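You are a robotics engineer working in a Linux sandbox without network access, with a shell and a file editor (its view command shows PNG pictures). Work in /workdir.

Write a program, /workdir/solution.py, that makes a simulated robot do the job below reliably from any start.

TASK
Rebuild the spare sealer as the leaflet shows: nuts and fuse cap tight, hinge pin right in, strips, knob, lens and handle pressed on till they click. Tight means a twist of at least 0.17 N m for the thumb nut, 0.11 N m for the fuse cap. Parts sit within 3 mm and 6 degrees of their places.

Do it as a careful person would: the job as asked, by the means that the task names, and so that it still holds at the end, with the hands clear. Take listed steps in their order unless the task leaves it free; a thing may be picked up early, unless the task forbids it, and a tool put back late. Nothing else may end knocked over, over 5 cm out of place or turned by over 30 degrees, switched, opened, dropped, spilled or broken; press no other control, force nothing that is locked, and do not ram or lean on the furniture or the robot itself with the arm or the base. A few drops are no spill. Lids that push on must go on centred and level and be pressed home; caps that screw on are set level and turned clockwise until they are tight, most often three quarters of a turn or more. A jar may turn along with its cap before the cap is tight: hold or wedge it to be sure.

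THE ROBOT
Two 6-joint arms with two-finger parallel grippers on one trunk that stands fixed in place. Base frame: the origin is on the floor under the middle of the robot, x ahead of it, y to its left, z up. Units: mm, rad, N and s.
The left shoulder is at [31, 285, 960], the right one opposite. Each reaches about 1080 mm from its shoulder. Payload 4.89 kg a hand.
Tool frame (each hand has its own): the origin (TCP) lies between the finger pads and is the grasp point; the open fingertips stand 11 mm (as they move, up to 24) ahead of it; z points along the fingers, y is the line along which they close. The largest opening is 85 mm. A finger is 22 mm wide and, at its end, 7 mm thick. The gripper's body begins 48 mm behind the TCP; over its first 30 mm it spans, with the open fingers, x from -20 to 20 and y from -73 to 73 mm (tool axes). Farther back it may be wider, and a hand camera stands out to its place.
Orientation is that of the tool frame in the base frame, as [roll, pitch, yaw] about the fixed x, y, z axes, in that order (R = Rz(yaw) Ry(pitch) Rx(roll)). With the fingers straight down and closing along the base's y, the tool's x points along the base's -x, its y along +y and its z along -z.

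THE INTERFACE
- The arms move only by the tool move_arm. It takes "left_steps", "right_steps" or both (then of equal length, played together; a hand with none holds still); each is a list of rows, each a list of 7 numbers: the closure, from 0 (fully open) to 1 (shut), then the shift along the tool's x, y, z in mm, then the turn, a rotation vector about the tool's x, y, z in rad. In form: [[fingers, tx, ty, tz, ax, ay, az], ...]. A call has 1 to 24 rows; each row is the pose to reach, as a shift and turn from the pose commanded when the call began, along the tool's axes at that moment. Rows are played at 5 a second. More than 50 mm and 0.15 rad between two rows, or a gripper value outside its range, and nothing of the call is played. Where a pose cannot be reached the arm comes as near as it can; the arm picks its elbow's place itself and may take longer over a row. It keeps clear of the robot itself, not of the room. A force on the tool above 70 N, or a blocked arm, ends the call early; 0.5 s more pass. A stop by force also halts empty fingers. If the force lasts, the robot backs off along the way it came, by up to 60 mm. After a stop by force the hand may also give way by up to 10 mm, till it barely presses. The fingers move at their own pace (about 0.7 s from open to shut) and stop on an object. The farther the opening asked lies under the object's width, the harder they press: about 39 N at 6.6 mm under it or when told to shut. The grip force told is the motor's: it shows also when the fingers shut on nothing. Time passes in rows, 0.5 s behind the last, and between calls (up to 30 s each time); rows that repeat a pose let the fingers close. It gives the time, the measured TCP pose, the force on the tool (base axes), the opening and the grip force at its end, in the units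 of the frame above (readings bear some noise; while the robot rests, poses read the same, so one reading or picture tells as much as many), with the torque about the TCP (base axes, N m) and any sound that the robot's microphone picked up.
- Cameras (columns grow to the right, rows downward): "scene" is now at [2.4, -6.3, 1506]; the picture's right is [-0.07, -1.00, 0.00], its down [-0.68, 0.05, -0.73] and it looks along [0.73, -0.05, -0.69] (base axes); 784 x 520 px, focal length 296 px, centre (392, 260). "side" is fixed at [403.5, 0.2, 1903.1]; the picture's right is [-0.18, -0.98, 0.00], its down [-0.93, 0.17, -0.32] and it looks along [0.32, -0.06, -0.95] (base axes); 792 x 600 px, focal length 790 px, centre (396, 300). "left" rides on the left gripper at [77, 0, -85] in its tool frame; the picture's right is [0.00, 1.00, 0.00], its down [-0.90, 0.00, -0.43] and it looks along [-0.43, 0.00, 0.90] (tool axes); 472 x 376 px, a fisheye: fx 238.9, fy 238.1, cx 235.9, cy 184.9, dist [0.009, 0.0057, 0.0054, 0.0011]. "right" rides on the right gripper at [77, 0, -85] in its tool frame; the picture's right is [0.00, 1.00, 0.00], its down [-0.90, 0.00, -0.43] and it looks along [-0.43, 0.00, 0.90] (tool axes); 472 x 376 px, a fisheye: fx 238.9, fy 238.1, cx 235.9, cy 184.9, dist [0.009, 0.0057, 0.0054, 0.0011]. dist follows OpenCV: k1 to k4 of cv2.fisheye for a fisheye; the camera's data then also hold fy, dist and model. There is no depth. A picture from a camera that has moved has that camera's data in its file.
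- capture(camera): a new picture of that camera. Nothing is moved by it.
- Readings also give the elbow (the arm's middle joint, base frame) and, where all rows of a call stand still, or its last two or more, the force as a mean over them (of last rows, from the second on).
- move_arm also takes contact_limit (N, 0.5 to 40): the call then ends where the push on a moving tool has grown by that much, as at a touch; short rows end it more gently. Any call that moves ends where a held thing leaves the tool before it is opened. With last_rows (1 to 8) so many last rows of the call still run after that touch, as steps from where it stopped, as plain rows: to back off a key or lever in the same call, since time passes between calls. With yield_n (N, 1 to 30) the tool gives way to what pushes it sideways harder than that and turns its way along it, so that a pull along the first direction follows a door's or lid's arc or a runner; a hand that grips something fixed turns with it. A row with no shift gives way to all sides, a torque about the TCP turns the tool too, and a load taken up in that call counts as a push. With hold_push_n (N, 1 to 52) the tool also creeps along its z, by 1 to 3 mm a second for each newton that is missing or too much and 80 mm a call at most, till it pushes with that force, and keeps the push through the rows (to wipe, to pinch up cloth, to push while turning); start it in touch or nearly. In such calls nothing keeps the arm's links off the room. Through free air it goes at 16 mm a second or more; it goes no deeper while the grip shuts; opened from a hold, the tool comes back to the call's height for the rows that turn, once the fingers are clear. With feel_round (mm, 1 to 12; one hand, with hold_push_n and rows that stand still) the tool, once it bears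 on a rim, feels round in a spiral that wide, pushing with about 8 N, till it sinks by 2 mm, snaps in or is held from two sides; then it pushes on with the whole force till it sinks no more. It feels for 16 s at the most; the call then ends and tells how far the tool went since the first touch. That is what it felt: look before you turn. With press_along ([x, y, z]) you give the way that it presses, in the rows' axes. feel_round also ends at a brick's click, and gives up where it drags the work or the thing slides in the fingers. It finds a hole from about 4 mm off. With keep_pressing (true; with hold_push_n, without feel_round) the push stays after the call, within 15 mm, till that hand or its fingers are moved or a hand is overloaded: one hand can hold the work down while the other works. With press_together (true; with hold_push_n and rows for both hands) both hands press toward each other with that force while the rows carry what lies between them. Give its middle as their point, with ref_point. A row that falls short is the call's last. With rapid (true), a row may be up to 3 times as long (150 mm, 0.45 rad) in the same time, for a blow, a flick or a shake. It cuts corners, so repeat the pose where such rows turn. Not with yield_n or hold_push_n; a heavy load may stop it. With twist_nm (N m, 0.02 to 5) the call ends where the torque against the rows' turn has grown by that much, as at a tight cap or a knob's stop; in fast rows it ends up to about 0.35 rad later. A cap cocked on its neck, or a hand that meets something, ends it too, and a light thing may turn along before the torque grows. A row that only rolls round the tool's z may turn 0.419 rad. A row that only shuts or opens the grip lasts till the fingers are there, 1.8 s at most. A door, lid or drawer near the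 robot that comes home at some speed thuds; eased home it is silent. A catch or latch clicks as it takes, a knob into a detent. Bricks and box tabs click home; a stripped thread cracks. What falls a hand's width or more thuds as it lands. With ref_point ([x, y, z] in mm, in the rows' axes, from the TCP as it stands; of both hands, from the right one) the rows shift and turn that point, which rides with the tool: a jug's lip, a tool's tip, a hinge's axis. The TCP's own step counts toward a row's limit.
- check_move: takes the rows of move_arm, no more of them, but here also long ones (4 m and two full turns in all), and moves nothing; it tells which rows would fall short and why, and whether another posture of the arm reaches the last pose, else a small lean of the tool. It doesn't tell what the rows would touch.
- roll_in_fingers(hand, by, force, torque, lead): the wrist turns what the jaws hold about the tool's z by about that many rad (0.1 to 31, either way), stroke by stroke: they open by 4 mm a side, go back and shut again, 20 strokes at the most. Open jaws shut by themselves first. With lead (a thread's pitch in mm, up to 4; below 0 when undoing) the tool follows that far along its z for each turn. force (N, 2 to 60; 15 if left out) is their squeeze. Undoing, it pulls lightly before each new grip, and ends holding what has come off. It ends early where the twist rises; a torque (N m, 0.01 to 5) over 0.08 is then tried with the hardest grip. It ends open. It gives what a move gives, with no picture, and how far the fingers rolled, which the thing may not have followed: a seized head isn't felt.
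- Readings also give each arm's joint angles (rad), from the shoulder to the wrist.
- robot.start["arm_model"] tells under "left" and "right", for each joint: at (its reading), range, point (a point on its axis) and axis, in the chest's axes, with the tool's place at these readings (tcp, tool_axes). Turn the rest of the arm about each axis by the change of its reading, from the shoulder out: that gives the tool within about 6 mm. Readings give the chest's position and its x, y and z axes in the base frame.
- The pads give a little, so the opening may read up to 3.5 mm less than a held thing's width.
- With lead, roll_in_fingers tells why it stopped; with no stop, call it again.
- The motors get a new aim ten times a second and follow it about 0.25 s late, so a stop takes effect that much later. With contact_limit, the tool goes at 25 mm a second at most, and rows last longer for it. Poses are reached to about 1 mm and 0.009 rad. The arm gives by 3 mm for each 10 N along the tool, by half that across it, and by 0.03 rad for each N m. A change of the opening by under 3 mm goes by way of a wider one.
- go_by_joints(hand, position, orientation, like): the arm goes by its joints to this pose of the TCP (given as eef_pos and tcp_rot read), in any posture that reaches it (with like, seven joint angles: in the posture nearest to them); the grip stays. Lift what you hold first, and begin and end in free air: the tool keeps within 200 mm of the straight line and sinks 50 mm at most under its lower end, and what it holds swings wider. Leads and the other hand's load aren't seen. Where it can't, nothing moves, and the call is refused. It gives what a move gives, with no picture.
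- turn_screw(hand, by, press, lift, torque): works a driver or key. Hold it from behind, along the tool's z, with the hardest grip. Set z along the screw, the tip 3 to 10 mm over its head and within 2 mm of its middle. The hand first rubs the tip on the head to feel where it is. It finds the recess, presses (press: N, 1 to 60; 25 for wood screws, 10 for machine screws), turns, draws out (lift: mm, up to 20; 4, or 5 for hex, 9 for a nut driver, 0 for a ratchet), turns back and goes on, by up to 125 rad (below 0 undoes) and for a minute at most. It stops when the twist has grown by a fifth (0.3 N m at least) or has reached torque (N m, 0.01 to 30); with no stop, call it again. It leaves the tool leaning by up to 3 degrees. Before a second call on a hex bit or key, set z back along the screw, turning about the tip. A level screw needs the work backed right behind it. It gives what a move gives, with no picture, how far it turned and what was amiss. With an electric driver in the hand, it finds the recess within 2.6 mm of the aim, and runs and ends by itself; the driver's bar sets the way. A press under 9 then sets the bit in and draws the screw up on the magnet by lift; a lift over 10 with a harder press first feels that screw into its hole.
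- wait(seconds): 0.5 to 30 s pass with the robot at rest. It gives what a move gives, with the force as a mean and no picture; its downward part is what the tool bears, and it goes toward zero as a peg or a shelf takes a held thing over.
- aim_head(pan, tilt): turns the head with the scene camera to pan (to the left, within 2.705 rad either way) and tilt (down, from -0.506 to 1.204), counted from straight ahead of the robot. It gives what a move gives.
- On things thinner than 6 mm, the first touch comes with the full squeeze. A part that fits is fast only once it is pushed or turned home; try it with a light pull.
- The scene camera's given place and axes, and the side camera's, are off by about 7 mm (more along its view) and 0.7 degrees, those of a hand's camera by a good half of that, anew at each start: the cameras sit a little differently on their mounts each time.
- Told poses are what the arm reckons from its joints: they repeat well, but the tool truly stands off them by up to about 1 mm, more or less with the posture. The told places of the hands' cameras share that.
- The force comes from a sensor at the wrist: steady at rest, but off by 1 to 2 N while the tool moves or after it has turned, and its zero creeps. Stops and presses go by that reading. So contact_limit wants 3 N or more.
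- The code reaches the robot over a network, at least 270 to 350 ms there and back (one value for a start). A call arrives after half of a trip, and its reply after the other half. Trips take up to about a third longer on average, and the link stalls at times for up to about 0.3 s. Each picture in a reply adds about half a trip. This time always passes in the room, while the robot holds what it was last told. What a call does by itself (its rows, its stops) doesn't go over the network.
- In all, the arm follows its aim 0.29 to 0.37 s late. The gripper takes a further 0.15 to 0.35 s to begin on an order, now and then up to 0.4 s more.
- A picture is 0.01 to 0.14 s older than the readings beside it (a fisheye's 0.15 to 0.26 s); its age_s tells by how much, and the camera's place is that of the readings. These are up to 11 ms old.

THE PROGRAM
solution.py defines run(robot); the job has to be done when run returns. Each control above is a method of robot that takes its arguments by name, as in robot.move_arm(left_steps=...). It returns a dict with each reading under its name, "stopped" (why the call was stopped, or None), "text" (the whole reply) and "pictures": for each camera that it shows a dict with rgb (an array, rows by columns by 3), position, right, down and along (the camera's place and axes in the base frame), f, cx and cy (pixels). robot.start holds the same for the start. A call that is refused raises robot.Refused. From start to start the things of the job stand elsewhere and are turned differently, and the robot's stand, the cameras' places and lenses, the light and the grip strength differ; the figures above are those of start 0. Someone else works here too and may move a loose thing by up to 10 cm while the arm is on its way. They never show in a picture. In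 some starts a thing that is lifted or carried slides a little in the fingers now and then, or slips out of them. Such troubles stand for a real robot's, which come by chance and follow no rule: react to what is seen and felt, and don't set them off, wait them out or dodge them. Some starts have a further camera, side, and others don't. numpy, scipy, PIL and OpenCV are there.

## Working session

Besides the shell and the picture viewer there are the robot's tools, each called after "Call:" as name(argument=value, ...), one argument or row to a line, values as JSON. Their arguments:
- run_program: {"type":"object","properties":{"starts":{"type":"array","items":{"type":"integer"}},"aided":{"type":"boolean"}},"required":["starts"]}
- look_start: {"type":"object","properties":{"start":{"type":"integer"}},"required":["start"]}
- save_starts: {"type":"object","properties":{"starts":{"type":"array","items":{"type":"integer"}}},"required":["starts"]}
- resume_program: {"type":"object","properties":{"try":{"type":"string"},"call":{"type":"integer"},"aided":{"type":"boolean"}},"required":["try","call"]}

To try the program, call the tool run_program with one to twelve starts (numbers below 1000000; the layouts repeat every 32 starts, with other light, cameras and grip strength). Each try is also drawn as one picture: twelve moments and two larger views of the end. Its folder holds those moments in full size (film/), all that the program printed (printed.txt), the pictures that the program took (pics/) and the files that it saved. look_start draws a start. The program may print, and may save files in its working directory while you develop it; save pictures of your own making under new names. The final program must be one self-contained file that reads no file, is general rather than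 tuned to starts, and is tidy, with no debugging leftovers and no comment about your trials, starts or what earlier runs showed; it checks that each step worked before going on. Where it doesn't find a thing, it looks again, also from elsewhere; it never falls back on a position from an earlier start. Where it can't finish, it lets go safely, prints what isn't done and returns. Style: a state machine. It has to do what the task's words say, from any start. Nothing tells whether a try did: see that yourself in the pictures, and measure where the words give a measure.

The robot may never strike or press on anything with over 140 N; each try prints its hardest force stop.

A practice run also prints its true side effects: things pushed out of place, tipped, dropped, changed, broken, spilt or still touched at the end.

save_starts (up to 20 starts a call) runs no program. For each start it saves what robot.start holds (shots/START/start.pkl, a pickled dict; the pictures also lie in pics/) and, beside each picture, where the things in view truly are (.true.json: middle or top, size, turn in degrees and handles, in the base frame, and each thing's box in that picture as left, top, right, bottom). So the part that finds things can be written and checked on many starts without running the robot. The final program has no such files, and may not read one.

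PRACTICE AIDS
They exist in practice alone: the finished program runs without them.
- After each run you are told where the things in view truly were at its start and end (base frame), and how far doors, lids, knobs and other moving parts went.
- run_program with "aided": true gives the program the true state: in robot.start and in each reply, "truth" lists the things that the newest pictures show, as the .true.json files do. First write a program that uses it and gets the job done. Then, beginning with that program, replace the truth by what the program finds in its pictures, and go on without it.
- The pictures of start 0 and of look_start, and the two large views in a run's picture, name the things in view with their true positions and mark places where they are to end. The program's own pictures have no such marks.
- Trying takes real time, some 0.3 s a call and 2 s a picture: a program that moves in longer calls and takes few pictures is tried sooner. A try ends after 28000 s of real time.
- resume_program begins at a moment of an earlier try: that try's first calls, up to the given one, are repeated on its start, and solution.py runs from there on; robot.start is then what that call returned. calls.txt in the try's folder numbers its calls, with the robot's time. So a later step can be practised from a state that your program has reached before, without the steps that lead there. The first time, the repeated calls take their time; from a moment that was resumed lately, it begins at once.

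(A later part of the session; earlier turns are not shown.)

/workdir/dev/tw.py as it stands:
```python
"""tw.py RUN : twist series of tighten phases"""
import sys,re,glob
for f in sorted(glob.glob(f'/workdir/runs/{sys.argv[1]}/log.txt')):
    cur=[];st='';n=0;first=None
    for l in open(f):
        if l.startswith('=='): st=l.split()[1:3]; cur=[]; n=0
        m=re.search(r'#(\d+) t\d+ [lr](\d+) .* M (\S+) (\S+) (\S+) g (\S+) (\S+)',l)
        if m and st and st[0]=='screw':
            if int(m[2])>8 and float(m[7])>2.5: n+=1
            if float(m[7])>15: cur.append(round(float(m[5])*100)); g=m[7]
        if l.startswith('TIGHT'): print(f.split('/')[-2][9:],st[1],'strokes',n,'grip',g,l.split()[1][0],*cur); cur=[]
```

Call:
run_program(
  starts=[104,105,107,112,113,114,115,116,117,118,119,120],
  aided=true,
)

```text
start 104: the program ran to its end; ended at 2239 s after 1259 calls; force stops 0; side effects: none; picture: runs/019_start104/film.png
truly, at the start (base frame, mm): ceramic bush middle [784.0, -241.0, 747.0], turned -84.0 degrees; ceramic bush middle [776.0, -384.0, 747.0], turned -77.0 degrees; insulating bar middle [986.0, -267.0, 747.0], turned 87.0 degrees; heating element middle [690.0, -140.0, 749.0], turned -90.0 degrees; glass cloth cover middle [879.0, 96.0, 749.0], turned 170.0 degrees; timer module middle [649.0, 284.0, 757.0], turned -2.0 degrees; cartridge fuse middle [727.0, -406.0, 759.0], turned 179.0 degrees; rubber buffer middle [752.0, -509.0, 761.0], turned -2.0 degrees; spare sealer arm middle [650.0, -161.0, 776.0], turned -90.0 degrees; hinge pin middle [609.0, -449.0, 746.0], turned 164.0 degrees; thumb nut middle [874.0, -393.0, 746.0], turned 11.0 degrees; thumb nut middle [941.0, -560.0, 746.0], turned -118.0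 degrees; clamp strip middle [884.0, 185.0, 753.0], turned -3.0 degrees; clamp strip middle [783.0, 262.0, 753.0], turned -4.0 degrees; timer knob middle [788.0, -614.0, 749.0], turned 62.0 degrees; fuse cap middle [881.0, -489.0, 754.0], turned 36.0 degrees
truly, at the end (base frame, mm): ceramic bush middle [893.0, -265.0, 797.0], turned 7.0 degrees; ceramic bush middle [893.0, -25.0, 797.0], turned 13.0 degrees; insulating bar middle [893.0, -145.0, 797.0], turned 90.0 degrees; heating element middle [892.0, -145.0, 807.0], turned -90.0 degrees; glass cloth cover middle [893.0, -146.0, 799.0], turned -90.0 degrees; timer module middle [825.0, -61.0, 807.0], turned -90.0 degrees; cartridge fuse middle [825.0, -160.0, 809.0], turned -162.0 degrees; rubber buffer middle [894.0, 16.0, 811.0], turned 69.0 degrees; spare sealer arm middle [893.0, -151.0, 834.0], turned -90.0 degrees; hinge pin middle [888.0, -319.0, 829.0], turned -90.0 degrees; thumb nut middle [893.0, -25.0, 816.0], turned -34.0 degrees; thumb nut middle [893.0, -265.0, 816.0], turned -59.0 degrees; clamp strip middle [872.0, -145.0, 805.0], turned 90.0 degrees; clamp strip middle [914.0, -145.0, 805.0], turned 90.0 degrees; timer knob middle [828.0, -61.0, 825.0], turned 112.0 degrees; fuse cap middle [825.0, -160.0, 818.0], turned 20.0 degrees

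start 105: the program ran to its end; ended at 1226 s after 553 calls; force stops 0; side effects: none; picture: runs/019_start105/film.png
truly, at the start (base frame, mm): ceramic bush middle [832.0, -510.0, 747.0], turned -95.0 degrees; ceramic bush middle [754.0, -632.0, 747.0], turned -76.0 degrees; insulating bar middle [696.0, -391.0, 747.0], turned -132.0 degrees; heating element middle [645.0, -372.0, 761.0], turned -134.0 degrees; glass cloth cover middle [897.0, -255.0, 749.0], turned -53.0 degrees; timer module middle [959.0, -411.0, 757.0], turned 95.0 degrees; cartridge fuse middle [453.0, -577.0, 759.0], turned -60.0 degrees; rubber buffer middle [405.0, -494.0, 761.0], turned -139.0 degrees; spare sealer arm middle [593.0, -326.0, 776.0], turned -135.0 degrees; hinge pin middle [482.0, -646.0, 746.0], turned 128.0 degrees; thumb nut middle [593.0, -627.0, 746.0], turned 84.0 degrees; thumb nut middle [577.0, -700.0, 746.0], turned -122.0 degrees; clamp strip middle [976.0, -224.0, 753.0], turned -49.0 degrees; clamp strip middle [1046.0, -177.0, 753.0], turned 133.0 degrees; timer knob middle [400.0, -657.0, 749.0], turned -90.0 degrees; fuse cap middle [539.0, -745.0, 754.0], turned -4.0 degrees
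truly, at the end (base frame, mm): ceramic bush middle [691.0, -571.0, 797.0], turned -6.0 degrees; ceramic bush middle [861.0, -402.0, 797.0], turned 16.0 degrees; insulating bar middle [776.0, -487.0, 797.0], turned -135.0 degrees; heating element middle [777.0, -487.0, 807.0], turned -135.0 degrees; glass cloth cover middle [775.0, -487.0, 799.0], turned 45.0 degrees; timer module middle [789.0, -379.0, 807.0], turned -135.0 degrees; cartridge fuse middle [717.0, -449.0, 809.0], turned -31.0 degrees; rubber buffer middle [890.0, -373.0, 811.0], turned -79.0 degrees; spare sealer arm middle [772.0, -491.0, 834.0], turned -135.0 degrees; hinge pin middle [650.0, -607.0, 829.0], turned -135.0 degrees; thumb nut middle [861.0, -402.0, 816.0], turned 52.0 degrees; thumb nut middle [692.0, -571.0, 816.0], turned -73.0 degrees; clamp strip middle [762.0, -472.0, 805.0], turned 45.0 degrees; clamp strip middle [791.0, -501.0, 805.0], turned -135.0 degrees; timer knob middle [790.0, -381.0, 825.0], turned -39.0 degrees; fuse cap middle [718.0, -449.0, 818.0], turned -38.0 degrees

start 107: the program ran to its end; ended at 1232 s after 541 calls; force stops 0; side effects: none; picture: runs/019_start107/film.png
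truly, at the start (base frame, mm): ceramic bush middle [945.0, 122.0, 747.0], turned -17.0 degrees; ceramic bush middle [849.0, 240.0, 747.0], turned 119.0 degrees; insulating bar middle [504.0, 544.0, 753.0], turned 134.0 degrees; heating element middle [610.0, 383.0, 761.0], turned -45.0 degrees; glass cloth cover middle [516.0, 677.0, 749.0], turned 40.0 degrees; timer module middle [479.0, 875.0, 757.0], turned -110.0 degrees; cartridge fuse middle [903.0, 237.0, 759.0], turned 66.0 degrees; rubber buffer middle [796.0, 270.0, 761.0], turned -111.0 degrees; spare sealer arm middle [574.0, 345.0, 776.0], turned -45.0 degrees; hinge pin middle [773.0, 118.0, 746.0], turned 137.0 degrees; thumb nut middle [892.0, 302.0, 746.0], turned -151.0 degrees; thumb nut middle [947.0, 285.0, 746.0], turned -117.0 degrees; clamp strip middle [476.0, 732.0, 753.0], turned 47.0 degrees; clamp strip middle [395.0, 769.0, 753.0], turned -134.0 degrees; timer knob middle [953.0, 229.0, 749.0], turned 145.0 degrees; fuse cap middle [1013.0, 238.0, 754.0], turned 130.0 degrees
truly, at the end (base frame, mm): ceramic bush middle [818.0, 444.0, 797.0], turned -46.0 degrees; ceramic bush middle [649.0, 614.0, 797.0], turned 78.0 degrees; insulating bar middle [734.0, 529.0, 797.0], turned 135.0 degrees; heating element middle [734.0, 529.0, 807.0], turned -45.0 degrees; glass cloth cover middle [734.0, 529.0, 799.0], turned -45.0 degrees; timer module middle [626.0, 541.0, 807.0], turned -45.0 degrees; cartridge fuse middle [696.0, 470.0, 809.0], turned 86.0 degrees; rubber buffer middle [620.0, 643.0, 811.0], turned -115.0 degrees; spare sealer arm middle [739.0, 525.0, 834.0], turned -45.0 degrees; hinge pin middle [855.0, 402.0, 829.0], turned -45.0 degrees; thumb nut middle [649.0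, 614.0, 816.0], turned -145.0 degrees; thumb nut middle [819.0, 444.0, 816.0], turned -159.0 degrees; clamp strip middle [749.0, 544.0, 805.0], turned -45.0 degrees; clamp strip middle [719.0, 514.0, 805.0], turned 135.0 degrees; timer knob middle [627.0, 543.0, 825.0], turned 135.0 degrees; fuse cap middle [697.0, 470.0, 818.0], turned 102.0 degrees

start 112: the program ran to its end; ended at 1881 s after 828 calls; force stops 0; side effects: none; picture: runs/019_start112/film.png
truly, at the start (base frame, mm): ceramic bush middle [978.0, -340.0, 747.0], turned 30.0 degrees; ceramic bush middle [857.0, -435.0, 747.0], turned -52.0 degrees; insulating bar middle [773.0, -292.0, 747.0], turned -81.0 degrees; heating element middle [700.0, -106.0, 761.0], turned -94.0 degrees; glass cloth cover middle [850.0, 164.0, 749.0], turned -3.0 degrees; timer module middle [687.0, 131.0, 757.0], turned -155.0 degrees; cartridge fuse middle [738.0, -334.0, 759.0], turned 176.0 degrees; rubber buffer middle [985.0, -406.0, 761.0], turned -6.0 degrees; spare sealer arm middle [650.0, -112.0, 776.0], turned -90.0 degrees; hinge pin middle [708.0, -484.0, 746.0], turned -57.0 degrees; thumb nut middle [875.0, -374.0, 746.0], turned -55.0 degrees; thumb nut middle [772.0, -446.0, 746.0], turned -99.0 degrees; clamp strip middle [859.0, 233.0, 753.0], turned -4.0 degrees; clamp strip middle [841.0, 299.0, 753.0], turned 3.0 degrees; timer knob middle [847.0, -555.0, 749.0], turned -118.0 degrees; fuse cap middle [891.0, -500.0, 754.0], turned -13.0 degrees
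truly, at the end (base frame, mm): ceramic bush middle [893.0, 25.0, 797.0], turned 102.0 degrees; ceramic bush middle [892.0, -216.0, 797.0], turned 49.0 degrees; insulating bar middle [893.0, -96.0, 797.0], turned -90.0 degrees; heating element middle [893.0, -96.0, 807.0], turned 90.0 degrees; glass cloth cover middle [892.0, -96.0, 799.0], turned 90.0 degrees; timer module middle [826.0, -10.0, 807.0], turned -90.0 degrees; cartridge fuse middle [825.0, -110.0, 809.0], turned -175.0 degrees; rubber buffer middle [893.0, 65.0, 811.0], turned 55.0 degrees; spare sealer arm middle [895.0, -102.0, 834.0], turned -90.0 degrees; hinge pin middle [888.0, -271.0, 829.0], turned -90.0 degrees; thumb nut middle [893.0, -215.0, 816.0], turned 0.0 degrees; thumb nut middle [893.0, 25.0, 816.0], turned -90.0 degrees; clamp strip middle [914.0, -95.0, 805.0], turned 90.0 degrees; clamp strip middle [872.0, -95.0, 805.0], turned -90.0 degrees; timer knob middle [829.0, -10.0, 825.0], turned -79.0 degrees; fuse cap middle [825.0, -110.0, 818.0], turned -28.0 degrees

start 113: the program ran to its end; ended at 1371 s after 592 calls; force stops 0; side effects: none; picture: runs/019_start113/film.png
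truly, at the start (base frame, mm): ceramic bush middle [1008.0, -305.0, 747.0], turned 2.0 degrees; ceramic bush middle [909.0, -395.0, 747.0], turned 50.0 degrees; insulating bar middle [740.0, -10.0, 765.0], turned -90.0 degrees; heating element middle [701.0, 26.0, 761.0], turned -91.0 degrees; glass cloth cover middle [962.0, 264.0, 749.0], turned 3.0 degrees; timer module middle [960.0, 428.0, 757.0], turned -6.0 degrees; cartridge fuse middle [613.0, -224.0, 759.0], turned -7.0 degrees; rubber buffer middle [922.0, -300.0, 761.0], turned 153.0 degrees; spare sealer arm middle [650.0, -12.0, 776.0], turned -90.0 degrees; hinge pin middle [625.0, -278.0, 746.0], turned 11.0 degrees; thumb nut middle [820.0, -265.0, 746.0], turned 107.0 degrees; thumb nut middle [715.0, -336.0, 746.0], turned -126.0 degrees; clamp strip middle [920.0, 355.0, 753.0], turned -18.0 degrees; clamp strip middle [770.0, 330.0, 753.0], turned 64.0 degrees; timer knob middle [817.0, -447.0, 749.0], turned 15.0 degrees; fuse cap middle [806.0, -365.0, 754.0], turned 84.0 degrees
truly, at the end (base frame, mm): ceramic bush middle [894.0, 125.0, 797.0], turned 63.0 degrees; ceramic bush middle [893.0, -116.0, 797.0], turned 156.0 degrees; insulating bar middle [894.0, 4.0, 797.0], turned -90.0 degrees; heating element middle [893.0, 5.0, 807.0], turned -90.0 degrees; glass cloth cover middle [894.0, 5.0, 799.0], turned -90.0 degrees; timer module middle [826.0, 90.0, 807.0], turned -90.0 degrees; cartridge fuse middle [825.0, -11.0, 809.0], turned 13.0 degrees; rubber buffer middle [894.0, 165.0, 811.0], turned -167.0 degrees; spare sealer arm middle [893.0, -2.0, 834.0], turned -90.0 degrees; hinge pin middle [888.0, -170.0, 829.0], turned -90.0 degrees; thumb nut middle [893.0, 125.0,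 816.0], turned 124.0 degrees; thumb nut middle [893.0, -115.0, 816.0], turned -106.0 degrees; clamp strip middle [872.0, 5.0, 805.0], turned -90.0 degrees; clamp strip middle [914.0, 5.0, 805.0], turned -90.0 degrees; timer knob middle [828.0, 90.0, 825.0], turned 85.0 degrees; fuse cap middle [825.0, -10.0, 818.0], turned 63.0 degrees

start 114: the program ran to its end; ended at 1554 s after 744 calls; force stops 0; side effects: none; picture: runs/019_start114/film.png
truly, at the start (base frame, mm): ceramic bush middle [787.0, -316.0, 747.0], turned -123.0 degrees; ceramic bush middle [938.0, -462.0, 747.0], turned -70.0 degrees; insulating bar middle [740.0, -110.0, 765.0], turned -90.0 degrees; heating element middle [702.0, -110.0, 761.0], turned -90.0 degrees; glass cloth cover middle [741.0, 146.0, 749.0], turned 178.0 degrees; timer module middle [662.0, 223.0, 757.0], turned -92.0 degrees; cartridge fuse middle [679.0, -318.0, 759.0], turned 114.0 degrees; rubber buffer middle [844.0, -418.0, 761.0], turned 155.0 degrees; spare sealer arm middle [650.0, -112.0, 776.0], turned -90.0 degrees; hinge pin middle [647.0, -488.0, 746.0], turned -172.0 degrees; thumb nut middle [742.0, -344.0, 746.0], turned 140.0 degrees; thumb nut middle [801.0, -368.0, 746.0], turned 154.0 degrees; clamp strip middle [825.0, 239.0, 753.0], turned -2.0 degrees; clamp strip middle [942.0, 297.0, 753.0], turned 3.0 degrees; timer knob middle [798.0, -492.0, 749.0], turned 111.0 degrees; fuse cap middle [876.0, -578.0, 754.0], turned 101.0 degrees
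truly, at the end (base frame, mm): ceramic bush middle [893.0, -215.0, 797.0], turned -83.0 degrees; ceramic bush middle [893.0, 24.0, 797.0], turned 10.0 degrees; insulating bar middle [892.0, -96.0, 797.0], turned -90.0 degrees; heating element middle [892.0, -96.0, 807.0], turned -90.0 degrees; glass cloth cover middle [894.0, -96.0, 799.0], turned -90.0 degrees; timer module middle [826.0, -11.0, 807.0], turned -90.0 degrees; cartridge fuse middle [826.0, -110.0, 809.0], turned 144.0 degrees; rubber buffer middle [893.0, 65.0, 811.0], turned -140.0 degrees; spare sealer arm middle [892.0, -102.0, 834.0], turned -90.0 degrees; hinge pin middle [888.0, -270.0, 829.0], turned -90.0 degrees; thumb nut middle [893.0, 25.0, 816.0], turned 139.0 degrees; thumb nut middle [893.0, -215.0, 816.0], turned -163.0 degrees; clamp strip middle [914.0, -95.0, 805.0], turned 90.0 degrees; clamp strip middle [872.0, -95.0, 805.0], turned -90.0 degrees; timer knob middle [829.0, -11.0, 825.0], turned 151.0 degrees; fuse cap middle [825.0, -110.0, 818.0], turned 93.0 degrees

start 115: the program ran to its end; ended at 1309 s after 568 calls; force stops 0; side effects: none; picture: runs/019_start115/film.png
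truly, at the start (base frame, mm): ceramic bush middle [944.0, -284.0, 747.0], turned -81.0 degrees; ceramic bush middle [830.0, -379.0, 747.0], turned 124.0 degrees; insulating bar middle [780.0, 103.0, 748.0], turned -95.0 degrees; heating element middle [699.0, -62.0, 761.0], turned -87.0 degrees; glass cloth cover middle [979.0, 199.0, 749.0], turned 9.0 degrees; timer module middle [662.0, 380.0, 757.0], turned -104.0 degrees; cartridge fuse middle [623.0, -403.0, 759.0], turned -138.0 degrees; rubber buffer middle [764.0, -215.0, 761.0], turned -28.0 degrees; spare sealer arm middle [650.0, -62.0, 776.0], turned -90.0 degrees; hinge pin middle [679.0, -390.0, 757.0], turned -90.0 degrees; thumb nut middle [731.0, -323.0, 746.0], turned 85.0 degrees; thumb nut middle [781.0, -357.0, 746.0], turned 119.0 degrees; clamp strip middle [833.0, 298.0, 753.0], turned -15.0 degrees; clamp strip middle [834.0, 406.0, 753.0], turned 166.0 degrees; timer knob middle [845.0, -489.0, 749.0], turned -152.0 degrees; fuse cap middle [787.0, -486.0, 754.0], turned 93.0 degrees
truly, at the end (base frame, mm): ceramic bush middle [893.0, -166.0, 797.0], turned 89.0 degrees; ceramic bush middle [893.0, 75.0, 797.0], turned 178.0 degrees; insulating bar middle [893.0, -46.0, 797.0], turned -90.0 degrees; heating element middle [893.0, -46.0, 807.0], turned -90.0 degrees; glass cloth cover middle [893.0, -45.0, 799.0], turned -90.0 degrees; timer module middle [826.0, 39.0, 807.0], turned -90.0 degrees; cartridge fuse middle [825.0, -60.0, 809.0], turned -108.0 degrees; rubber buffer middle [893.0, 116.0, 811.0], turned -58.0 degrees; spare sealer arm middle [893.0, -51.0, 834.0], turned -90.0 degrees; hinge pin middle [888.0, -220.0, 829.0], turned -90.0 degrees; thumb nut middle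 [893.0, -165.0, 816.0], turned 126.0 degrees; thumb nut middle [893.0, 75.0, 816.0], turned 135.0 degrees; clamp strip middle [872.0, -45.0, 805.0], turned -90.0 degrees; clamp strip middle [914.0, -45.0, 805.0], turned -90.0 degrees; timer knob middle [829.0, 39.0, 825.0], turned -122.0 degrees; fuse cap middle [825.0, -60.0, 818.0], turned 75.0 degrees

start 116: the program ran to its end; ended at 1430 s after 648 calls; force stops 0; side effects: none; picture: runs/019_start116/film.png
truly, at the start (base frame, mm): ceramic bush middle [673.0, -450.0, 747.0], turned -43.0 degrees; ceramic bush middle [772.0, -381.0, 747.0], turned 93.0 degrees; insulating bar middle [773.0, 76.0, 747.0], turned 87.0 degrees; heating element middle [711.0, -62.0, 761.0], turned -90.0 degrees; glass cloth cover middle [840.0, 207.0, 749.0], turned 0.0 degrees; timer module middle [718.0, 347.0, 757.0], turned 18.0 degrees; cartridge fuse middle [768.0, -268.0, 759.0], turned 86.0 degrees; rubber buffer middle [1003.0, -303.0, 761.0], turned 170.0 degrees; spare sealer arm middle [650.0, -62.0, 776.0], turned -90.0 degrees; hinge pin middle [623.0, -382.0, 746.0], turned -7.0 degrees; thumb nut middle [803.0, -325.0, 746.0], turned 82.0 degrees; thumb nut middle [816.0, -414.0, 746.0], turned 164.0 degrees; clamp strip middle [830.0, 274.0, 753.0], turned 0.0 degrees; clamp strip middle [850.0, 393.0, 753.0], turned 92.0 degrees; timer knob middle [728.0, -491.0, 749.0], turned -139.0 degrees; fuse cap middle [953.0, -399.0, 754.0], turned -63.0 degrees
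truly, at the end (base frame, mm): ceramic bush middle [893.0, -166.0, 797.0], turned 67.0 degrees; ceramic bush middle [893.0, 74.0, 797.0], turned 164.0 degrees; insulating bar middle [892.0, -45.0, 797.0], turned -90.0 degrees; heating element middle [893.0, -46.0, 807.0], turned -90.0 degrees; glass cloth cover middle [893.0, -46.0, 799.0], turned -90.0 degrees; timer module middle [825.0, 40.0, 807.0], turned -90.0 degrees; cartridge fuse middle [824.0, -60.0, 809.0], turned 105.0 degrees; rubber buffer middle [893.0, 116.0, 811.0], turned -138.0 degrees; spare sealer arm middle [894.0, -52.0, 834.0], turned -90.0 degrees; hinge pin middle [888.0, -220.0, 829.0], turned -90.0 degrees; thumb nut middle [893.0, -165.0, 816.0], turned 122.0 degrees; thumb nut middle [893.0, 75.0, 816.0], turned -162.0 degrees; clamp strip middle [872.0, -45.0, 805.0], turned -90.0 degrees; clamp strip middle [914.0, -45.0, 805.0], turned 90.0 degrees; timer knob middle [828.0, 40.0, 825.0], turned -100.0 degrees; fuse cap middle [825.0, -60.0, 818.0], turned -79.0 degrees

start 117: the program ran to its end; ended at 1341 s after 582 calls; force stops 0; side effects: none; picture: runs/019_start117/film.png
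truly, at the start (base frame, mm): ceramic bush middle [625.0, -293.0, 747.0], turned 89.0 degrees; ceramic bush middle [790.0, -216.0, 747.0], turned -180.0 degrees; insulating bar middle [948.0, -22.0, 747.0], turned 88.0 degrees; heating element middle [707.0, 7.0, 761.0], turned -89.0 degrees; glass cloth cover middle [794.0, 254.0, 749.0], turned -8.0 degrees; timer module middle [642.0, 232.0, 757.0], turned 37.0 degrees; cartridge fuse middle [742.0, -299.0, 759.0], turned -177.0 degrees; rubber buffer middle [891.0, -325.0, 761.0], turned 0.0 degrees; spare sealer arm middle [650.0, -12.0, 776.0], turned -90.0 degrees; hinge pin middle [679.0, -340.0, 757.0], turned -90.0 degrees; thumb nut middle [741.0, -242.0, 746.0], turned 156.0 degrees; thumb nut middle [838.0, -275.0, 746.0], turned -101.0 degrees; clamp strip middle [901.0, 333.0, 753.0], turned 7.0 degrees; clamp strip middle [898.0, 422.0, 753.0], turned 142.0 degrees; timer knob middle [634.0, -387.0, 749.0], turned 17.0 degrees; fuse cap middle [845.0, -348.0, 754.0], turned 84.0 degrees
truly, at the end (base frame, mm): ceramic bush middle [893.0, -115.0, 797.0], turned 179.0 degrees; ceramic bush middle [893.0, 125.0, 797.0], turned -151.0 degrees; insulating bar middle [893.0, 5.0, 797.0], turned 90.0 degrees; heating element middle [893.0, 5.0, 807.0], turned -90.0 degrees; glass cloth cover middle [894.0, 4.0, 799.0], turned -90.0 degrees; timer module middle [825.0, 90.0, 807.0], turned -90.0 degrees; cartridge fuse middle [825.0, -10.0, 809.0], turned -157.0 degrees; rubber buffer middle [894.0, 166.0, 811.0], turned 40.0 degrees; spare sealer arm middle [893.0, -2.0, 834.0], turned -90.0 degrees; hinge pin middle [888.0, -171.0, 829.0], turned -90.0 degrees; thumb nut middle [893.0, -115.0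, 816.0], turned -163.0 degrees; thumb nut middle [893.0, 125.0, 816.0], turned -91.0 degrees; clamp strip middle [914.0, 5.0, 805.0], turned -90.0 degrees; clamp strip middle [872.0, 5.0, 805.0], turned 90.0 degrees; timer knob middle [827.0, 90.0, 825.0], turned 97.0 degrees; fuse cap middle [825.0, -10.0, 818.0], turned 54.0 degrees

start 118: the program ran to its end; ended at 1338 s after 589 calls; force stops 0; side effects: none; picture: runs/019_start118/film.png
truly, at the start (base frame, mm): ceramic bush middle [811.0, -276.0, 747.0], turned -52.0 degrees; ceramic bush middle [742.0, -86.0, 747.0], turned -25.0 degrees; insulating bar middle [740.0, 190.0, 765.0], turned -90.0 degrees; heating element middle [702.0, 209.0, 761.0], turned -88.0 degrees; glass cloth cover middle [839.0, 458.0, 749.0], turned 2.0 degrees; timer module middle [767.0, 381.0, 757.0], turned -76.0 degrees; cartridge fuse middle [675.0, -66.0, 759.0], turned -90.0 degrees; rubber buffer middle [702.0, -268.0, 761.0], turned -107.0 degrees; spare sealer arm middle [650.0, 188.0, 776.0], turned -90.0 degrees; hinge pin middle [671.0, -112.0, 749.0], turned -75.0 degrees; thumb nut middle [888.0, -99.0, 746.0], turned 63.0 degrees; thumb nut middle [832.0, -72.0, 746.0], turned 75.0 degrees; clamp strip middle [841.0, 525.0, 753.0], turned 3.0 degrees; clamp strip middle [947.0, 608.0, 753.0], turned 155.0 degrees; timer knob middle [777.0, -180.0, 749.0], turned -60.0 degrees; fuse cap middle [817.0, -127.0, 754.0], turned -48.0 degrees
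truly, at the end (base frame, mm): ceramic bush middle [893.0, 85.0, 797.0], turned -83.0 degrees; ceramic bush middle [893.0, 325.0, 797.0], turned 95.0 degrees; insulating bar middle [893.0, 205.0, 797.0], turned -90.0 degrees; heating element middle [893.0, 204.0, 807.0], turned -90.0 degrees; glass cloth cover middle [894.0, 205.0, 799.0], turned -90.0 degrees; timer module middle [826.0, 289.0, 807.0], turned -90.0 degrees; cartridge fuse middle [826.0, 189.0, 809.0], turned -71.0 degrees; rubber buffer middle [894.0, 365.0, 811.0], turned -12.0 degrees; spare sealer arm middle [892.0, 199.0, 834.0], turned -90.0 degrees; hinge pin middle [889.0, 30.0, 829.0], turned -90.0 degrees; thumb nut middle [893.0, 325.0, 816.0], turned 77.0 degrees; thumb nut middle [893.0, 85.0, 816.0], turned 5.0 degrees; clamp strip middle [914.0, 205.0, 805.0], turned -90.0 degrees; clamp strip middle [872.0, 205.0, 805.0], turned 90.0 degrees; timer knob middle [829.0, 289.0, 825.0], turned 41.0 degrees; fuse cap middle [825.0, 190.0, 818.0], turned -96.0 degrees

start 119: the program ran to its end; ended at 1276 s after 551 calls; force stops 0; side effects: none; picture: runs/019_start119/film.png
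truly, at the start (base frame, mm): ceramic bush middle [737.0, -308.0, 747.0], turned -179.0 degrees; ceramic bush middle [739.0, -347.0, 747.0], turned -112.0 degrees; insulating bar middle [764.0, -137.0, 747.0], turned 93.0 degrees; heating element middle [714.0, 24.0, 761.0], turned -94.0 degrees; glass cloth cover middle [899.0, 236.0, 749.0], turned -11.0 degrees; timer module middle [696.0, 459.0, 757.0], turned 21.0 degrees; cartridge fuse middle [752.0, -272.0, 759.0], turned -42.0 degrees; rubber buffer middle [974.0, -88.0, 761.0], turned -66.0 degrees; spare sealer arm middle [650.0, -11.0, 776.0], turned -90.0 degrees; hinge pin middle [841.0, -358.0, 746.0], turned -66.0 degrees; thumb nut middle [892.0, -279.0, 746.0], turned -103.0 degrees; thumb nut middle [979.0, -336.0, 746.0], turned 90.0 degrees; clamp strip middle [945.0, 314.0, 753.0], turned -3.0 degrees; clamp strip middle [1009.0, 437.0, 753.0], turned -26.0 degrees; timer knob middle [912.0, -447.0, 749.0], turned 54.0 degrees; fuse cap middle [918.0, -342.0, 754.0], turned 25.0 degrees
truly, at the end (base frame, mm): ceramic bush middle [893.0, 126.0, 797.0], turned -170.0 degrees; ceramic bush middle [892.0, -115.0, 797.0], turned -14.0 degrees; insulating bar middle [893.0, 5.0, 797.0], turned 90.0 degrees; heating element middle [893.0, 5.0, 807.0], turned -90.0 degrees; glass cloth cover middle [893.0, 5.0, 799.0], turned -90.0 degrees; timer module middle [826.0, 89.0, 807.0], turned -90.0 degrees; cartridge fuse middle [825.0, -10.0, 809.0], turned -22.0 degrees; rubber buffer middle [893.0, 167.0, 811.0], turned -25.0 degrees; spare sealer arm middle [893.0, -1.0, 834.0], turned -90.0 degrees; hinge pin middle [889.0, -170.0, 829.0], turned -90.0 degrees; thumb nut middle [893.0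, -115.0, 816.0], turned -76.0 degrees; thumb nut middle [893.0, 125.0, 816.0], turned 98.0 degrees; clamp strip middle [914.0, 5.0, 805.0], turned -90.0 degrees; clamp strip middle [872.0, 5.0, 805.0], turned -90.0 degrees; timer knob middle [828.0, 89.0, 825.0], turned 124.0 degrees; fuse cap middle [825.0, -10.0, 818.0], turned -15.0 degrees

start 120: the program ran to its end; ended at 1682 s after 686 calls; force stops 0; side effects: none; picture: runs/019_start120/film.png
truly, at the start (base frame, mm): ceramic bush middle [714.0, -285.0, 747.0], turned 86.0 degrees; ceramic bush middle [953.0, -286.0, 747.0], turned 27.0 degrees; insulating bar middle [770.0, -45.0, 747.0], turned -91.0 degrees; heating element middle [697.0, -12.0, 757.0], turned -83.0 degrees; glass cloth cover middle [859.0, 240.0, 749.0], turned 7.0 degrees; timer module middle [659.0, 287.0, 757.0], turned 100.0 degrees; cartridge fuse middle [753.0, -280.0, 759.0], turned -178.0 degrees; rubber buffer middle [881.0, -341.0, 761.0], turned 123.0 degrees; spare sealer arm middle [819.0, -433.0, 766.0], turned 179.0 degrees; hinge pin middle [632.0, -347.0, 746.0], turned -50.0 degrees; thumb nut middle [812.0, -254.0, 746.0], turned 35.0 degrees; thumb nut middle [760.0, -333.0, 746.0], turned 158.0 degrees; clamp strip middle [870.0, 353.0, 753.0], turned -2.0 degrees; clamp strip middle [742.0, 465.0, 753.0], turned -8.0 degrees; timer knob middle [713.0, -383.0, 749.0], turned 35.0 degrees; fuse cap middle [865.0, -275.0, 754.0], turned -90.0 degrees
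truly, at the end (base frame, mm): ceramic bush middle [893.0, -116.0, 797.0], turned 176.0 degrees; ceramic bush middle [894.0, 125.0, 797.0], turned 86.0 degrees; insulating bar middle [893.0, 5.0, 797.0], turned -90.0 degrees; heating element middle [893.0, 5.0, 807.0], turned 90.0 degrees; glass cloth cover middle [892.0, 5.0, 799.0], turned -90.0 degrees; timer module middle [825.0, 90.0, 807.0], turned -90.0 degrees; cartridge fuse middle [825.0, -10.0, 809.0], turned -159.0 degrees; rubber buffer middle [894.0, 165.0, 811.0], turned 164.0 degrees; spare sealer arm middle [893.0, -1.0, 834.0], turned -90.0 degrees; hinge pin middle [888.0, -171.0, 829.0], turned -90.0 degrees; thumb nut middle [893.0, -115.0, 816.0], turned 26.0 degrees; thumb nut middle [893.0, 125.0, 816.0], turned -127.0 degrees; clamp strip middle [914.0, 5.0, 805.0], turned -90.0 degrees; clamp strip middle [872.0, 5.0, 805.0], turned -90.0 degrees; timer knob middle [828.0, 90.0, 825.0], turned 164.0 degrees; fuse cap middle [825.0, -10.0, 818.0], turned -177.0 degrees
```

```bash
cd /workdir && python3 dev/sm.py '019*' '!|SLIP|feel|drag|moved' 200; python3 dev/tw.py '019*' | awk '{print $1,$2,$4,$6,"|",$(NF-3),$(NF-2),$(NF-1),$NF}' | tr '\n' ';' | cut -c1-2500
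```

```text
-- 019_start104 finish 16 t2233.8 call1258 cpu76
1 bush #72 r2 o39 o36 feel o0 C1(0.6,0.1)86
2 bush #88 r3 o40 o37 feel o18 feel o-1 C1(0.5,0.2)78
3 element #106 r4w18>r1 set_d r1 o26 o12 feel o4 C4(0.9,0.1)86
4 nut #141 r0 o20 o6 T3 T8 T10 T9 T9 T10 T13 T8 SLIP T6 T12 T7 T11 T12 T13 T8 T33 C1(0.4,0.0)75
5 nut #861 r0 o20 o16 feel o5 T27 C1(0.4,0.5)72
6 cover #943 r3 o19 o9 feel o0 C4(1.2,0.3)85
9 buffer #1042 r1 o16 o10 feel o0 C1(0.4,0.6)92
11 module #1074 r0 o12 o7 feel o1 C1(1.2,0.8)95
13 cap #1107 r0 !is no longer where was F(z14 t0/0 e1) r0 o28 o5 T25 C1(0.1,0.6)71
15 arm #1188 r0 o38 o28 feel o1 C4(1.3,0.7)52
16 pin #1211 r1 o52 o13 feel o2 press
-- 019_start105 finish 16 t1220.8 call552 cpu69
1 bush #72 r1 o39 o19 feel o0 C1(0.7,0.3)89
2 bush #88 r2 o40 o30 feel o0 C1(0.5,0.8)79
4 nut #126 r1 !fingers did not get it F(z6 t0/0 e1) r0 o19 o6 T34 C1(0.2,0.7)75
5 nut #212 r0 o19 o17 feel o5 T27 C1(0.3,1.0)71
6 cover #284 r2 o19 o9 feel o0 C4(1.2,0.2)87
8 strip #330 r3 o12 o7 feel snap o1 C4(0.4,1.0)82
11 module #385 r1 o12 o7 feel o1 C1(1.0,0.5)91
13 cap #418 r0 o28 o10 feel o6 T31 C1(0.5,0.3)73
16 pin #506 r1 o52 o38 feel o2 press
-- 019_start107 finish 16 t1224.7 call539 cpu69
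2 bush #88 l1 o39 o19 feel o0 C1(0.6,0.3)87
5 nut #194 l0 o20 o17 feel o6 T35 C1(0.4,0.4)76
15 arm #457 l0 o38 o24 feel o11 feel o-1 C4(0.8,1.0)53
-- 019_start112 finish 16 t1874.8 call827 cpu108
0 bar #50 r3 o9 o4 feel o1 C4(1.1,0.4)77
1 bush #73 r2 o39 o36 feel o-1 C1(0.5,0.3)87
2 bush #89 r1 o39 o37 feel o-1 C1(0.4,0.1)77
3 element #105 r1 r1 o26 o23 feel o4 !slipped out of fingers F(z76 t0/90 e4) r1 !fingers did not get it F(z75 t0/90 e4) r1 !fingers did not get it F(z75 t0/90 e3) r3 !fingers did not get it F(z52 t180
6 cover #512 r4 H(3,-3,-0d) o20 o11 feel o2 feel o1 C4(1.3,0.1)85
9 buffer #601 r1 o16 o12 feel o0 C1(0.4,0.5)93
10 fuse #618 r0 o28 o22 feel o-1 C1(0.3,0.6)62
12 lens #651 r1 !is no longer where was F(z6 t0) r2 o12 snap o0 C1(0.1,0.4)92
14 knob #740 r0 o13 o9 feel snap o1 C1(0.6,1.1)88
-- 019_start113 finish 16 t1362.5 call590 cpu73
1 bush #74 r3 o39 o37 feel o19 feel o0 C1(0.2,0.3)93
2 bush #95 r1 o40 o36 feel o0 C1(0.5,0.2)78
3 element #111 l2 o26 o4 C4(1.0,5.2)80 !is not in its place press feel C4(0.8,0.1)84
4 nut #151 r2 o19 o17 feel o6 T33 C1(0.2,0.9)73
7 strip #317 l4 !is no longer where was F(z14 t0/0 e1) l4 o12 snap o1 C4(0.6,0.9)85
9 buffer #382 r2 o16 o12 feel o0 C1(0.8,0.2)89
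13 cap #451 r0 o28 o10 feel o6 T26 C1(0.3,0.3)75
14 knob #500 r0 o13 o9 feel snap o1 C1(0.8,0.7)88
-- 019_start114 finish 16 t1548.4 call743 cpu79
0 bar #50 r1 o9 o5 feel o0 C4(1.0,0.3)76
1 bush #73 r2 o39 o18 feel o-1 C1(0.2,0.0)91
2 bush #90 r1 o39 o37 feel o0 C1(0.5,0.7)72
3 element #106 r1 o26 o8 feel o4 C4(1.1,0.1)85
4 nut #129 r1 o19 o16 feel o6 T5 T28 C1(0.2,0.6)69
5 nut #302 r0 o20 o18 feel o7 T29 C1(0.4,0.4)69
7 strip #417 l0>r2 set_d r2 o11 o7 feel snap o0 C4(0.7,0.8)87
9 buffer #482 r1 o15 o10 feel o-1 C1(0.4,0.7)92
11 module #514 l0 o11 o3 feel o3 C1(0.5,0.6)95
12 lens #532 r3 o13 o7 feel snap o-2 C1(0.1,0.3)92
13 cap #551 r0 o28 o10 feel o5 T23 C1(0.4,0.4)70
15 arm #621 r1 o38 o15 feel o-3 C4(2.1,1.2)52
16 pin #644 r2w8>r1 set_d r1 SLIP !right hand was held up: stopped in row 1 F(z6 t85/39 e3) r3w8>r1 set_d r1 o52 o8 press
17 handle #713 l1 o13 o9 feel snap o0 C3(1.8,1.7)82
-- 019_start115 finish 16 t1300.4 call566 cpu68
0 bar #50 l5 o9 o5 feel o0 C4(0.8,0.8)68
1 bush #74 r3 o40 o18 feel o-1 C1(0.8,0.2)90
2 bush #93 r1 o39 o36 feel o0 C1(0.3,0.9)75
3 element #110 r1 o25 o11 feel o4 C4(0.3,0.3)82
5 nut #202 r0 o20 o16 feel o5 T29 C1(0.4,0.5)71
7 strip #305 l0>r3 set_d r3 o11 o6 feel snap o1 C4(0.6,0.7)89
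15 arm #497 r1 o38 o14 feel o-3 C4(0.4,0.8)48
-- 019_start116 finish 16 t1422.2 call646 cpu78
1 bush #73 r3 o39 o37 feel o0 C1(0.6,0.5)92
2 bush #90 r1 o39 o19 feel o0 C1(0.5,0.9)75
3 element #106 r1 o26 o5 C4(1.1,4.9)75 !is not in its place press feel C4(0.8,0.6)81
4 nut #144 r1 SLIP !right hand was held up: stopped in row 1 F(z6 t180/180 e1) r7>l4 set_d l4 o20 o17 feel o6 T25 C1(0.4,1.1)59
9 buffer #443 r1 o15 o12 feel o0 C1(0.6,0.7)92
15 arm #576 r1 o37 o16 feel o-2 C4(0.8,0.7)51
17 handle #617 l1 o14 o2 feel snap o0 C3(1.4,0.5)69
-- 019_start117 finish 16 t1332.8 call580 cpu75
0 bar #50 NONE drag F(z7 t0/0 e1) r7 o9 o0 C4(0.8,0.6)79
1 bush #97 r4 o39 o19 feel o0 C1(0.4,0.4)95
2 bush #113 r1 o39 o19 feel o0 C1(0.6,0.8)83
3 element #129 l2 o26 o4 C4(0.8,5.3)78 !is not in its place press feel C4(0.7,0.2)81
4 nut #169 r1 o20 o17 feel o6 T30 C1(0.3,0.9)70
9 buffer #379 r2 o16 o11 feel o0 C1(0.3,0.1)93
-- 019_start118 finish 16 t1330.6 call587 cpu67
0 bar #51 l1 o9 o2 feel o1 C4(0.6,0.3)74
3 element #106 l1 o25 o4 C4(0.9,4.3)74 !is not in its place press feel C4(0.7,0.5)82
4 nut #144 l1 o20 o16 feel o6 T27 C1(0.3,0.9)70
9 buffer #382 l1 o15 o9 feel o0 C1(0.5,0.5)92
12 lens #429 r4 o12 o3 feel snap o1 C1(0.1,0.0)98
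15 arm #516 l0 o37 o13 feel o-1 C4(3.4,1.0)51
-- 019_start119 finish 16 t1267.7 call549 cpu67
0 bar #50 r6 o9 o5 feel o0 C4(0.5,0.1)73
1 bush #73 r3 o39 o19 feel o0 C1(0.6,0.3)93
2 bush #90 r1 o39 o36 feel o0 C1(0.6,0.3)72
4 nut #130 r2 o19 o16 feel o6 T34 C1(0.2,0.8)69
5 nut #202 r0 o20 o16 feel o5 T28 C1(0.4,0.8)68
13 cap #409 r0 o28 o10 feel o5 T25 C1(0.3,0.6)69
14 knob #458 r0 o13 o9 feel snap o0 C1(0.4,0.5)90
15 arm #476 r1 o38 o15 feel o-3 C4(1.9,0.9)52
16 pin #503 r1 o52 o46 feel o3 press
-- 019_start120 finish 16 t1673.9 call684 cpu100
0 bar #50 r8 o9 o5 feel o0 C4(0.8,0.5)72
1 bush #74 r3 o40 o36 feel o19 feel o-1 C1(0.2,0.4)87
2 bush #92 r1 o40 o36 feel o18 feel o-1 C1(0.6,0.4)78
4 nut #135 r2 !fingers did not get it F(z6 t0/0 e2) r2 o19 o16 feel o5 T38 C1(0.2,0.7)69
5 nut #226 r0 o19 o17 feel o6 T38 C1(0.5,0.8)67
6 cover #300 l3 SLIP !left hand was held up: stopped in row 14 F(z41 t26/26 e1) l4 o19 o0 C4(1.1,0.0)84
9 buffer #400 r2 o16 o12 feel o0 C1(0.6,0.2)91
10 fuse #419 r0 o28 o8 feel o-1 C1(0.2,1.0)66
13 cap #481 r0 SLIP !right hand was held up: stopped in row 1 F(z14 t0/0 e2) r2 o28 o6 T33 C1(0.3,0.3)67
14 knob #556 r1 o13 o8 feel snap o0 C1(0.7,0.6)91
15 arm #574 r1 SLIP !right hand was held up: stopped in row 1 F(z15 t90/90 e2) r7w18^>l5 hand H(-1,5,0d) o38 o-4 C4(1.2,1.2)52
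16 pin #638 r1 o52 o31 feel o0 press
104 4 0 43.7 | -8 -8 -7 -8;104 4 0 44.2 | -4 -6 -8 -7;104 4 0 43.8 | -5 -6 -6 -6;104 4 0 43.5 | -6 -4 -6 -5;104 4 0 44.3 | -5 -5 -6 -6;104 4 0 43.5 | -3 -5 -4 -5;104 4 0 44.1 | -3 -2 -3 -5;104 4 0 44.1 | -5 -3 -4 -4;104 4 0 43.9 | -6 -5 -6 -5;104 4 0 43.7 | -5 -5 -4 -3;104 4 0 44.0 | -5 -5 -6 -6;104 4 0 43.7 | -2 -4 -5 -6;104 4 0 43.7 | -2 -3 -4 -5;104 4 0 43.5 | -6 -5 -5 -6;104 4 0 44.0 | -5 -6 -7 -6;104 4 0 43.4 | -4 8 17 34;104 5 7 44.2 | -10 8 16 26;104 13 4 43.5 | -38 -25 4 26;105 4 7 33.8 | 16 5 4 34;105 5 7 33.5 | -1 -9 17 25;105 13 4 33.9 | 3 15 2 32;107 4 7 36.3 | 35 -1 16 26;107 5 7 35.5 | 42 34 2 37;107 13 4 35.8 | 36 25 0 28;112 4 0 21.8 | 21 19 23 28;112 5 7 21.9 | 18 15 20 25;112 13 4 21.7 | 16 20 18 25;113 4 7 44.0 | -5 7 18 33;113 5 7 44.2 | 0 23 24 28;113 13 4 44.0 | 26 29 4 27;114 4 0 34.1 | 1 -2 -4 -2;114 4 0 35.4 | 23 19 19 28;114 5 7 35.3 | 3 16 23 29;114 13 4 34.8 | 13 9 13 24;115 4 7 40.9 | 13 18 4 39;115 5 7 40.9 | -4 9 19 28;115 13 4 41.0 | 26 20 -1 35;116 4 9 20.7 | 4 14 21 26;116 5 7 20.9 | 22 23 22 25;116 13 4 20.6 | 3 1 -2 23;117 4 7 35.2 | 36 3 24 30;117 5 7 34.3 | -4 12 6 30;117 13 4 35.2 | 6 18 -1 26;118 4 7 33.1 | 2 14 22 27;118 5 7 32.9 | 7 18 24 27;118 13 4 32.6 | 32.6 2 -2 25;119 4 7 44.6 | 52 40 1 34;119 5 7 45.4 | 9 -13 19 28;119 13 4 45.0 | 16 8 -9 25;120 4 7 41.0 | 40 17 8 38;120 5 8 41.3 | 35 38 2 38;120 13 4 40.5 | 31 45 1 34;
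```

```bash
cd /workdir && python3 dev/sm.py '019_start112' '^3 ' 900; cat dev/lg.py; python3 dev/lg.py 019_start112 '== insert 3' 42 | cut -c1-170; python3 dev/lg.py 019_start104 '== screw 4' 24 | cut -c1-150
```

```text
-- 019_start112 finish 16 t1874.8 call827 cpu108
3 element #105 r1 r1 o26 o23 feel o4 !slipped out of fingers F(z76 t0/90 e4) r1 !fingers did not get it F(z75 t0/90 e4) r1 !fingers did not get it F(z75 t0/90 e3) r3 !fingers did not get it F(z52 t180/180 e1) r12p4^>l8w6^>r5 hand hand o25 o4 C4(0.8,5.0)84 !is not in its place press feel C4(0.9,0.1)87
"""lg.py RUN FROM_REGEX N [SKIP_REGEX]"""
import sys,re,glob
run,pat,n=sys.argv[1:4]; skip=sys.argv[4] if len(sys.argv)>4 else r'aim miss|      match'
for f in sorted(glob.glob(f'/workdir/runs/{run}/log.txt')):
    L=open(f).read().split('\n'); i=next((i for i,l in enumerate(L) if re.search(pat,l)),None)
    if i is None: continue
    k=int(n); L=[l for l in (L[i:] if k>0 else L[:i+1]) if not re.search(skip,l)]
    print('--',f.split('/')[-2])
    for l in (L[:k] if k>0 else L[k:]): print(re.sub(r' +',' ',re.sub(r"(, )?'[ (a-z]*hand\)': .*",'',l)).replace('the force on the tool changed by as much','TOUCH').replace('[ ','[').strip()[:170])
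-- 019_start112
== insert 3 heating element t261.4 call112 cpu33
#113 t266 r15 > [30.1 14.4 114.7] F -0.6 -0.6 0.3 M 0.07 -0.09 0.01 g 4.8 19.2
#114 capture right [[30.0, 20.8, 97.3, -90, 1]]
HELD [0.03 -0.02 0.01] [-0. 0.05 -0.14]
SEAT [0.44 0.26 0.24] 0.03
#115 t268 r1 conta8 > [30. 14.5 110.4] F -0.2 -0.1 -0.7 M 0.01 -0.03 0.01 g 4.8 19.6
#116 capture right [[30.0, 20.8, 93.3, -90, 1]]
HELD [0.03 0.01 0.01] [-0. 0.05 -0.02]
SEAT [0.36 0.16 0.24] 0.03
#117 t270 r1 conta8 > [30. 14.6 109. ] F 0.2 0.1 -0.6 M -0.01 0.02 0.0 g 4.8 19.0
OVER [-0.05 0.34 25.53 -0.01 0.04 -0. ]
#118 t271 r16 conta4 > [30.2 14.8 106. ] F -0.2 -0.1 1.1 M 0.06 -0.01 0.0 g 4.8 19.0 row 5: TOUCH
OVER [0.15 0.14 22.53 -0.01 0.04 -0. ]
#119 t282 r2 hold_8 feel_3 > [32.5 10.8 87.4] F 0.8 0.0 1.5 M 0.06 -0.01 0.01 g 1.2 14.5 row 2: it sank and bears again, or is held from {' first touch': [2.3, -3.9, -18.
OVER [-3.97 -2.3 3.92 -0.43 0.39 0.06]
heating element: it slipped out of the fingers
== recover 3 heating element t282.3 call119 cpu34
#120 t284 r1 > [32.5 10.9 87.4] F 0.4 -0.1 1.2 M -0.01 0.01 0.01 g 1.2 14.7
#121 t286 r1 > [32.5 10.9 87.7] F 0.5 0.6 1.7 M -0.08 0.04 -0.01 g 8.0 0.0
#122 t287 r1 > [32.5 10.9 99.7] F -0.1 0.1 -0.1 M -0.04 -0.01 -0.01 g 8.0 0.1
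== plan 3 heating element t286.8 call122 cpu34
== search 3 heating element t286.8 call122 cpu34
#123 t290 r10 > [3. 1.8 185.5] F 5.0 0.4 -0.7 M -0.12 0.76 0.08 g 85.2 0.0
#124 capture right [[35.0, 16.8, 72.3, -90, 90]]
#125 t294 r11 > [48.3 52.1 175.9] F 9.9 0.6 -0.1 M -0.22 1.46 0.32 g 85.2 0.0
#126 capture right [[35.0, 16.8, 72.3, -90, 90]]
#127 t299 r20 > [39.2 -19.3 185.9] F -1.2 0.1 -0.1 M -0.02 -0.18 -0.03 g 85.2 0.2
#128 capture right [[35.0, 16.8, 72.3, -90, 90]]
#129 t303 r11 > [-150.9 1.8 185.5] F 4.7 0.7 -0.1 M -0.13 0.7 0.05 g 85.2 0.0
#130 capture right [[35.0, 16.8, 72.3, -90, 90]]
#131 t307 r8 > [-62.7 22.5 182.2] F 7.4 0.2 -0.3 M -0.13 1.1 0.18 g 85.2 0.1
#132 capture right [[35.0, 16.8, 72.3, -90, 90]]
#133 t311 r13 > [-71.2 -15.9 183.7] F 0.8 0.4 -0.1 M -0.05 0.13 -0.01 g 85.2 0.0
#134 capture right [[35.0, 16.8, 72.3, -90, 90]]
ATSEAT 6 [4.54 9.1 ] 0.42 3.96
HUNT 5 0.42 [33.6 17.6 75.8] tilt 0 dir -90; 0.08 [132.4 210.3 67. ] tilt 63 dir 36;
#135 t317 r9 > [15.6 91.6 145. ] F -1.9 -0.1 0.1 M 0.02 -0.29 -0.05 g 85.2 0.1
#136 capture right [[35.0, 16.8, 72.3, -90, 90]]
#137 t322 r16 > [46.7 67.7 161.8] F 5.9 0.1 0.5 M -0.14 0.91 0.19 g 85.2 0.2
#138 capture right [[35.0, 16.8, 72.3, -90, 90]]
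#139 t325 r7 > [42.1 -59.7 152.7] F 4.5 0.4 -0.1 M -0.14 0.68 0.07 g 85.2 0.1
#140 capture right [[35.0, 16.8, 72.3, -90, 90]]
-- 019_start104
== screw 4 thumb nut t341.2 call155 cpu38
#156 t344 r7 > [29.2 133.2 129.5] F 1.2 -0.3 -2.6 M 0.06 0.15 0.16 g 50.4 0.2
#157 capture right [[29.7, 135.8, 81.7, -18, 0], [77.1, -399.3, 5.7, -118, 0]]
SEAT [0.34 0.24 0.22] 0.05
#158 t346 r1 > [29.2 133.1 129.7] F 0.9 -0.3 -2.4 M 0.05 0.11 0.14 g 31.7 0.0
#159 t348 r7 conta6 > [30. 132.7 95.7] F 0.8 -0.3 -0.4 M 0.04 0.11 0.01 g 31.7 0.0
#160 t351 r1 > [29.6 133.2 95.9] F -4.6 -1.4 -0.3 M 0.02 0.17 0.03 g 23.2 21.2
#161 t353 r6 > [27.1 135.7 95.8] F -6.9 0.4 3.3 M -0.09 -0.27 -0.18 g 23.2 21.7
#162 t354 r1 > [27.3 136.3 95.3] F -4.6 2.6 4.8 M -0.16 -0.2 -0.21 g 23.2 21.5
#163 t356 r1 > [27.6 137. 95.5] F -10.4 0.9 5.8 M -0.13 -0.24 -0.24 g 23.2 21.2
#164 t358 r1 > [27.6 137. 95.4] F -2.8 1.1 4.7 M -0.09 -0.32 -0.25 g 32.0 0.1
#165 t360 r6 > [30.8 132.7 95.2] F 0.4 -0.4 0.5 M 0.04 0.05 -0.01 g 32.0 0.0
#166 t362 r1 > [29.5 133. 95.1] F -4.8 -1.7 0.5 M 0.04 -0.01 0.01 g 24.5 26.5
#167 t364 r6 > [28.7 135.6 94.7] F -1.6 0.7 3.6 M 0.05 -0.28 -0.17 g 23.2 21.4
#168 t366 r1 > [28.8 135.8 94.6] F -2.3 0.7 4.1 M -0.07 -0.26 -0.21 g 23.2 21.0
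#169 t367 r1 > [28.9 136. 94.6] F -2.7 0.9 4.5 M -0.11 -0.31 -0.24 g 23.2 21.0
#170 t369 r1 > [28.9 136. 94.6] F -2.7 1.5 4.4 M -0.16 -0.31 -0.27 g 32.0 0.1
#171 t372 r6 > [30.2 132.6 95.5] F 0.7 -0.2 0.0 M 0.01 0.09 0.01 g 32.0 0.0
#172 t373 r1 > [29.4 133. 95.6] F -2.5 0.0 0.7 M -0.04 0.15 0.01 g 24.8 43.6
#173 t374 r1 > [29.4 133. 95.6] F -5.7 -2.3 1.2 M 0.09 0.01 0.04 g 24.8 43.6
#174 t376 r1 > [29.3 133. 95.6] F -2.4 -0.1 0.5 M 0.08 0.23 0.01 g 24.8 43.7
#175 t377 r1 > [29.2 133. 95.6] F -5.9 -1.3 1.2 M 0.04 -0.01 0.02 g 24.8 44.2
#176 t378 r1 > [29.1 133. 95.6] F -2.9 -0.2 0.3 M 0.12 0.18 0.01 g 24.8 43.7
#177 t379 r1 > [29.1 133. 95.6] F -5.8 -1.9 0.2 M 0.12 0.03 0.03 g 24.8 44.1
```

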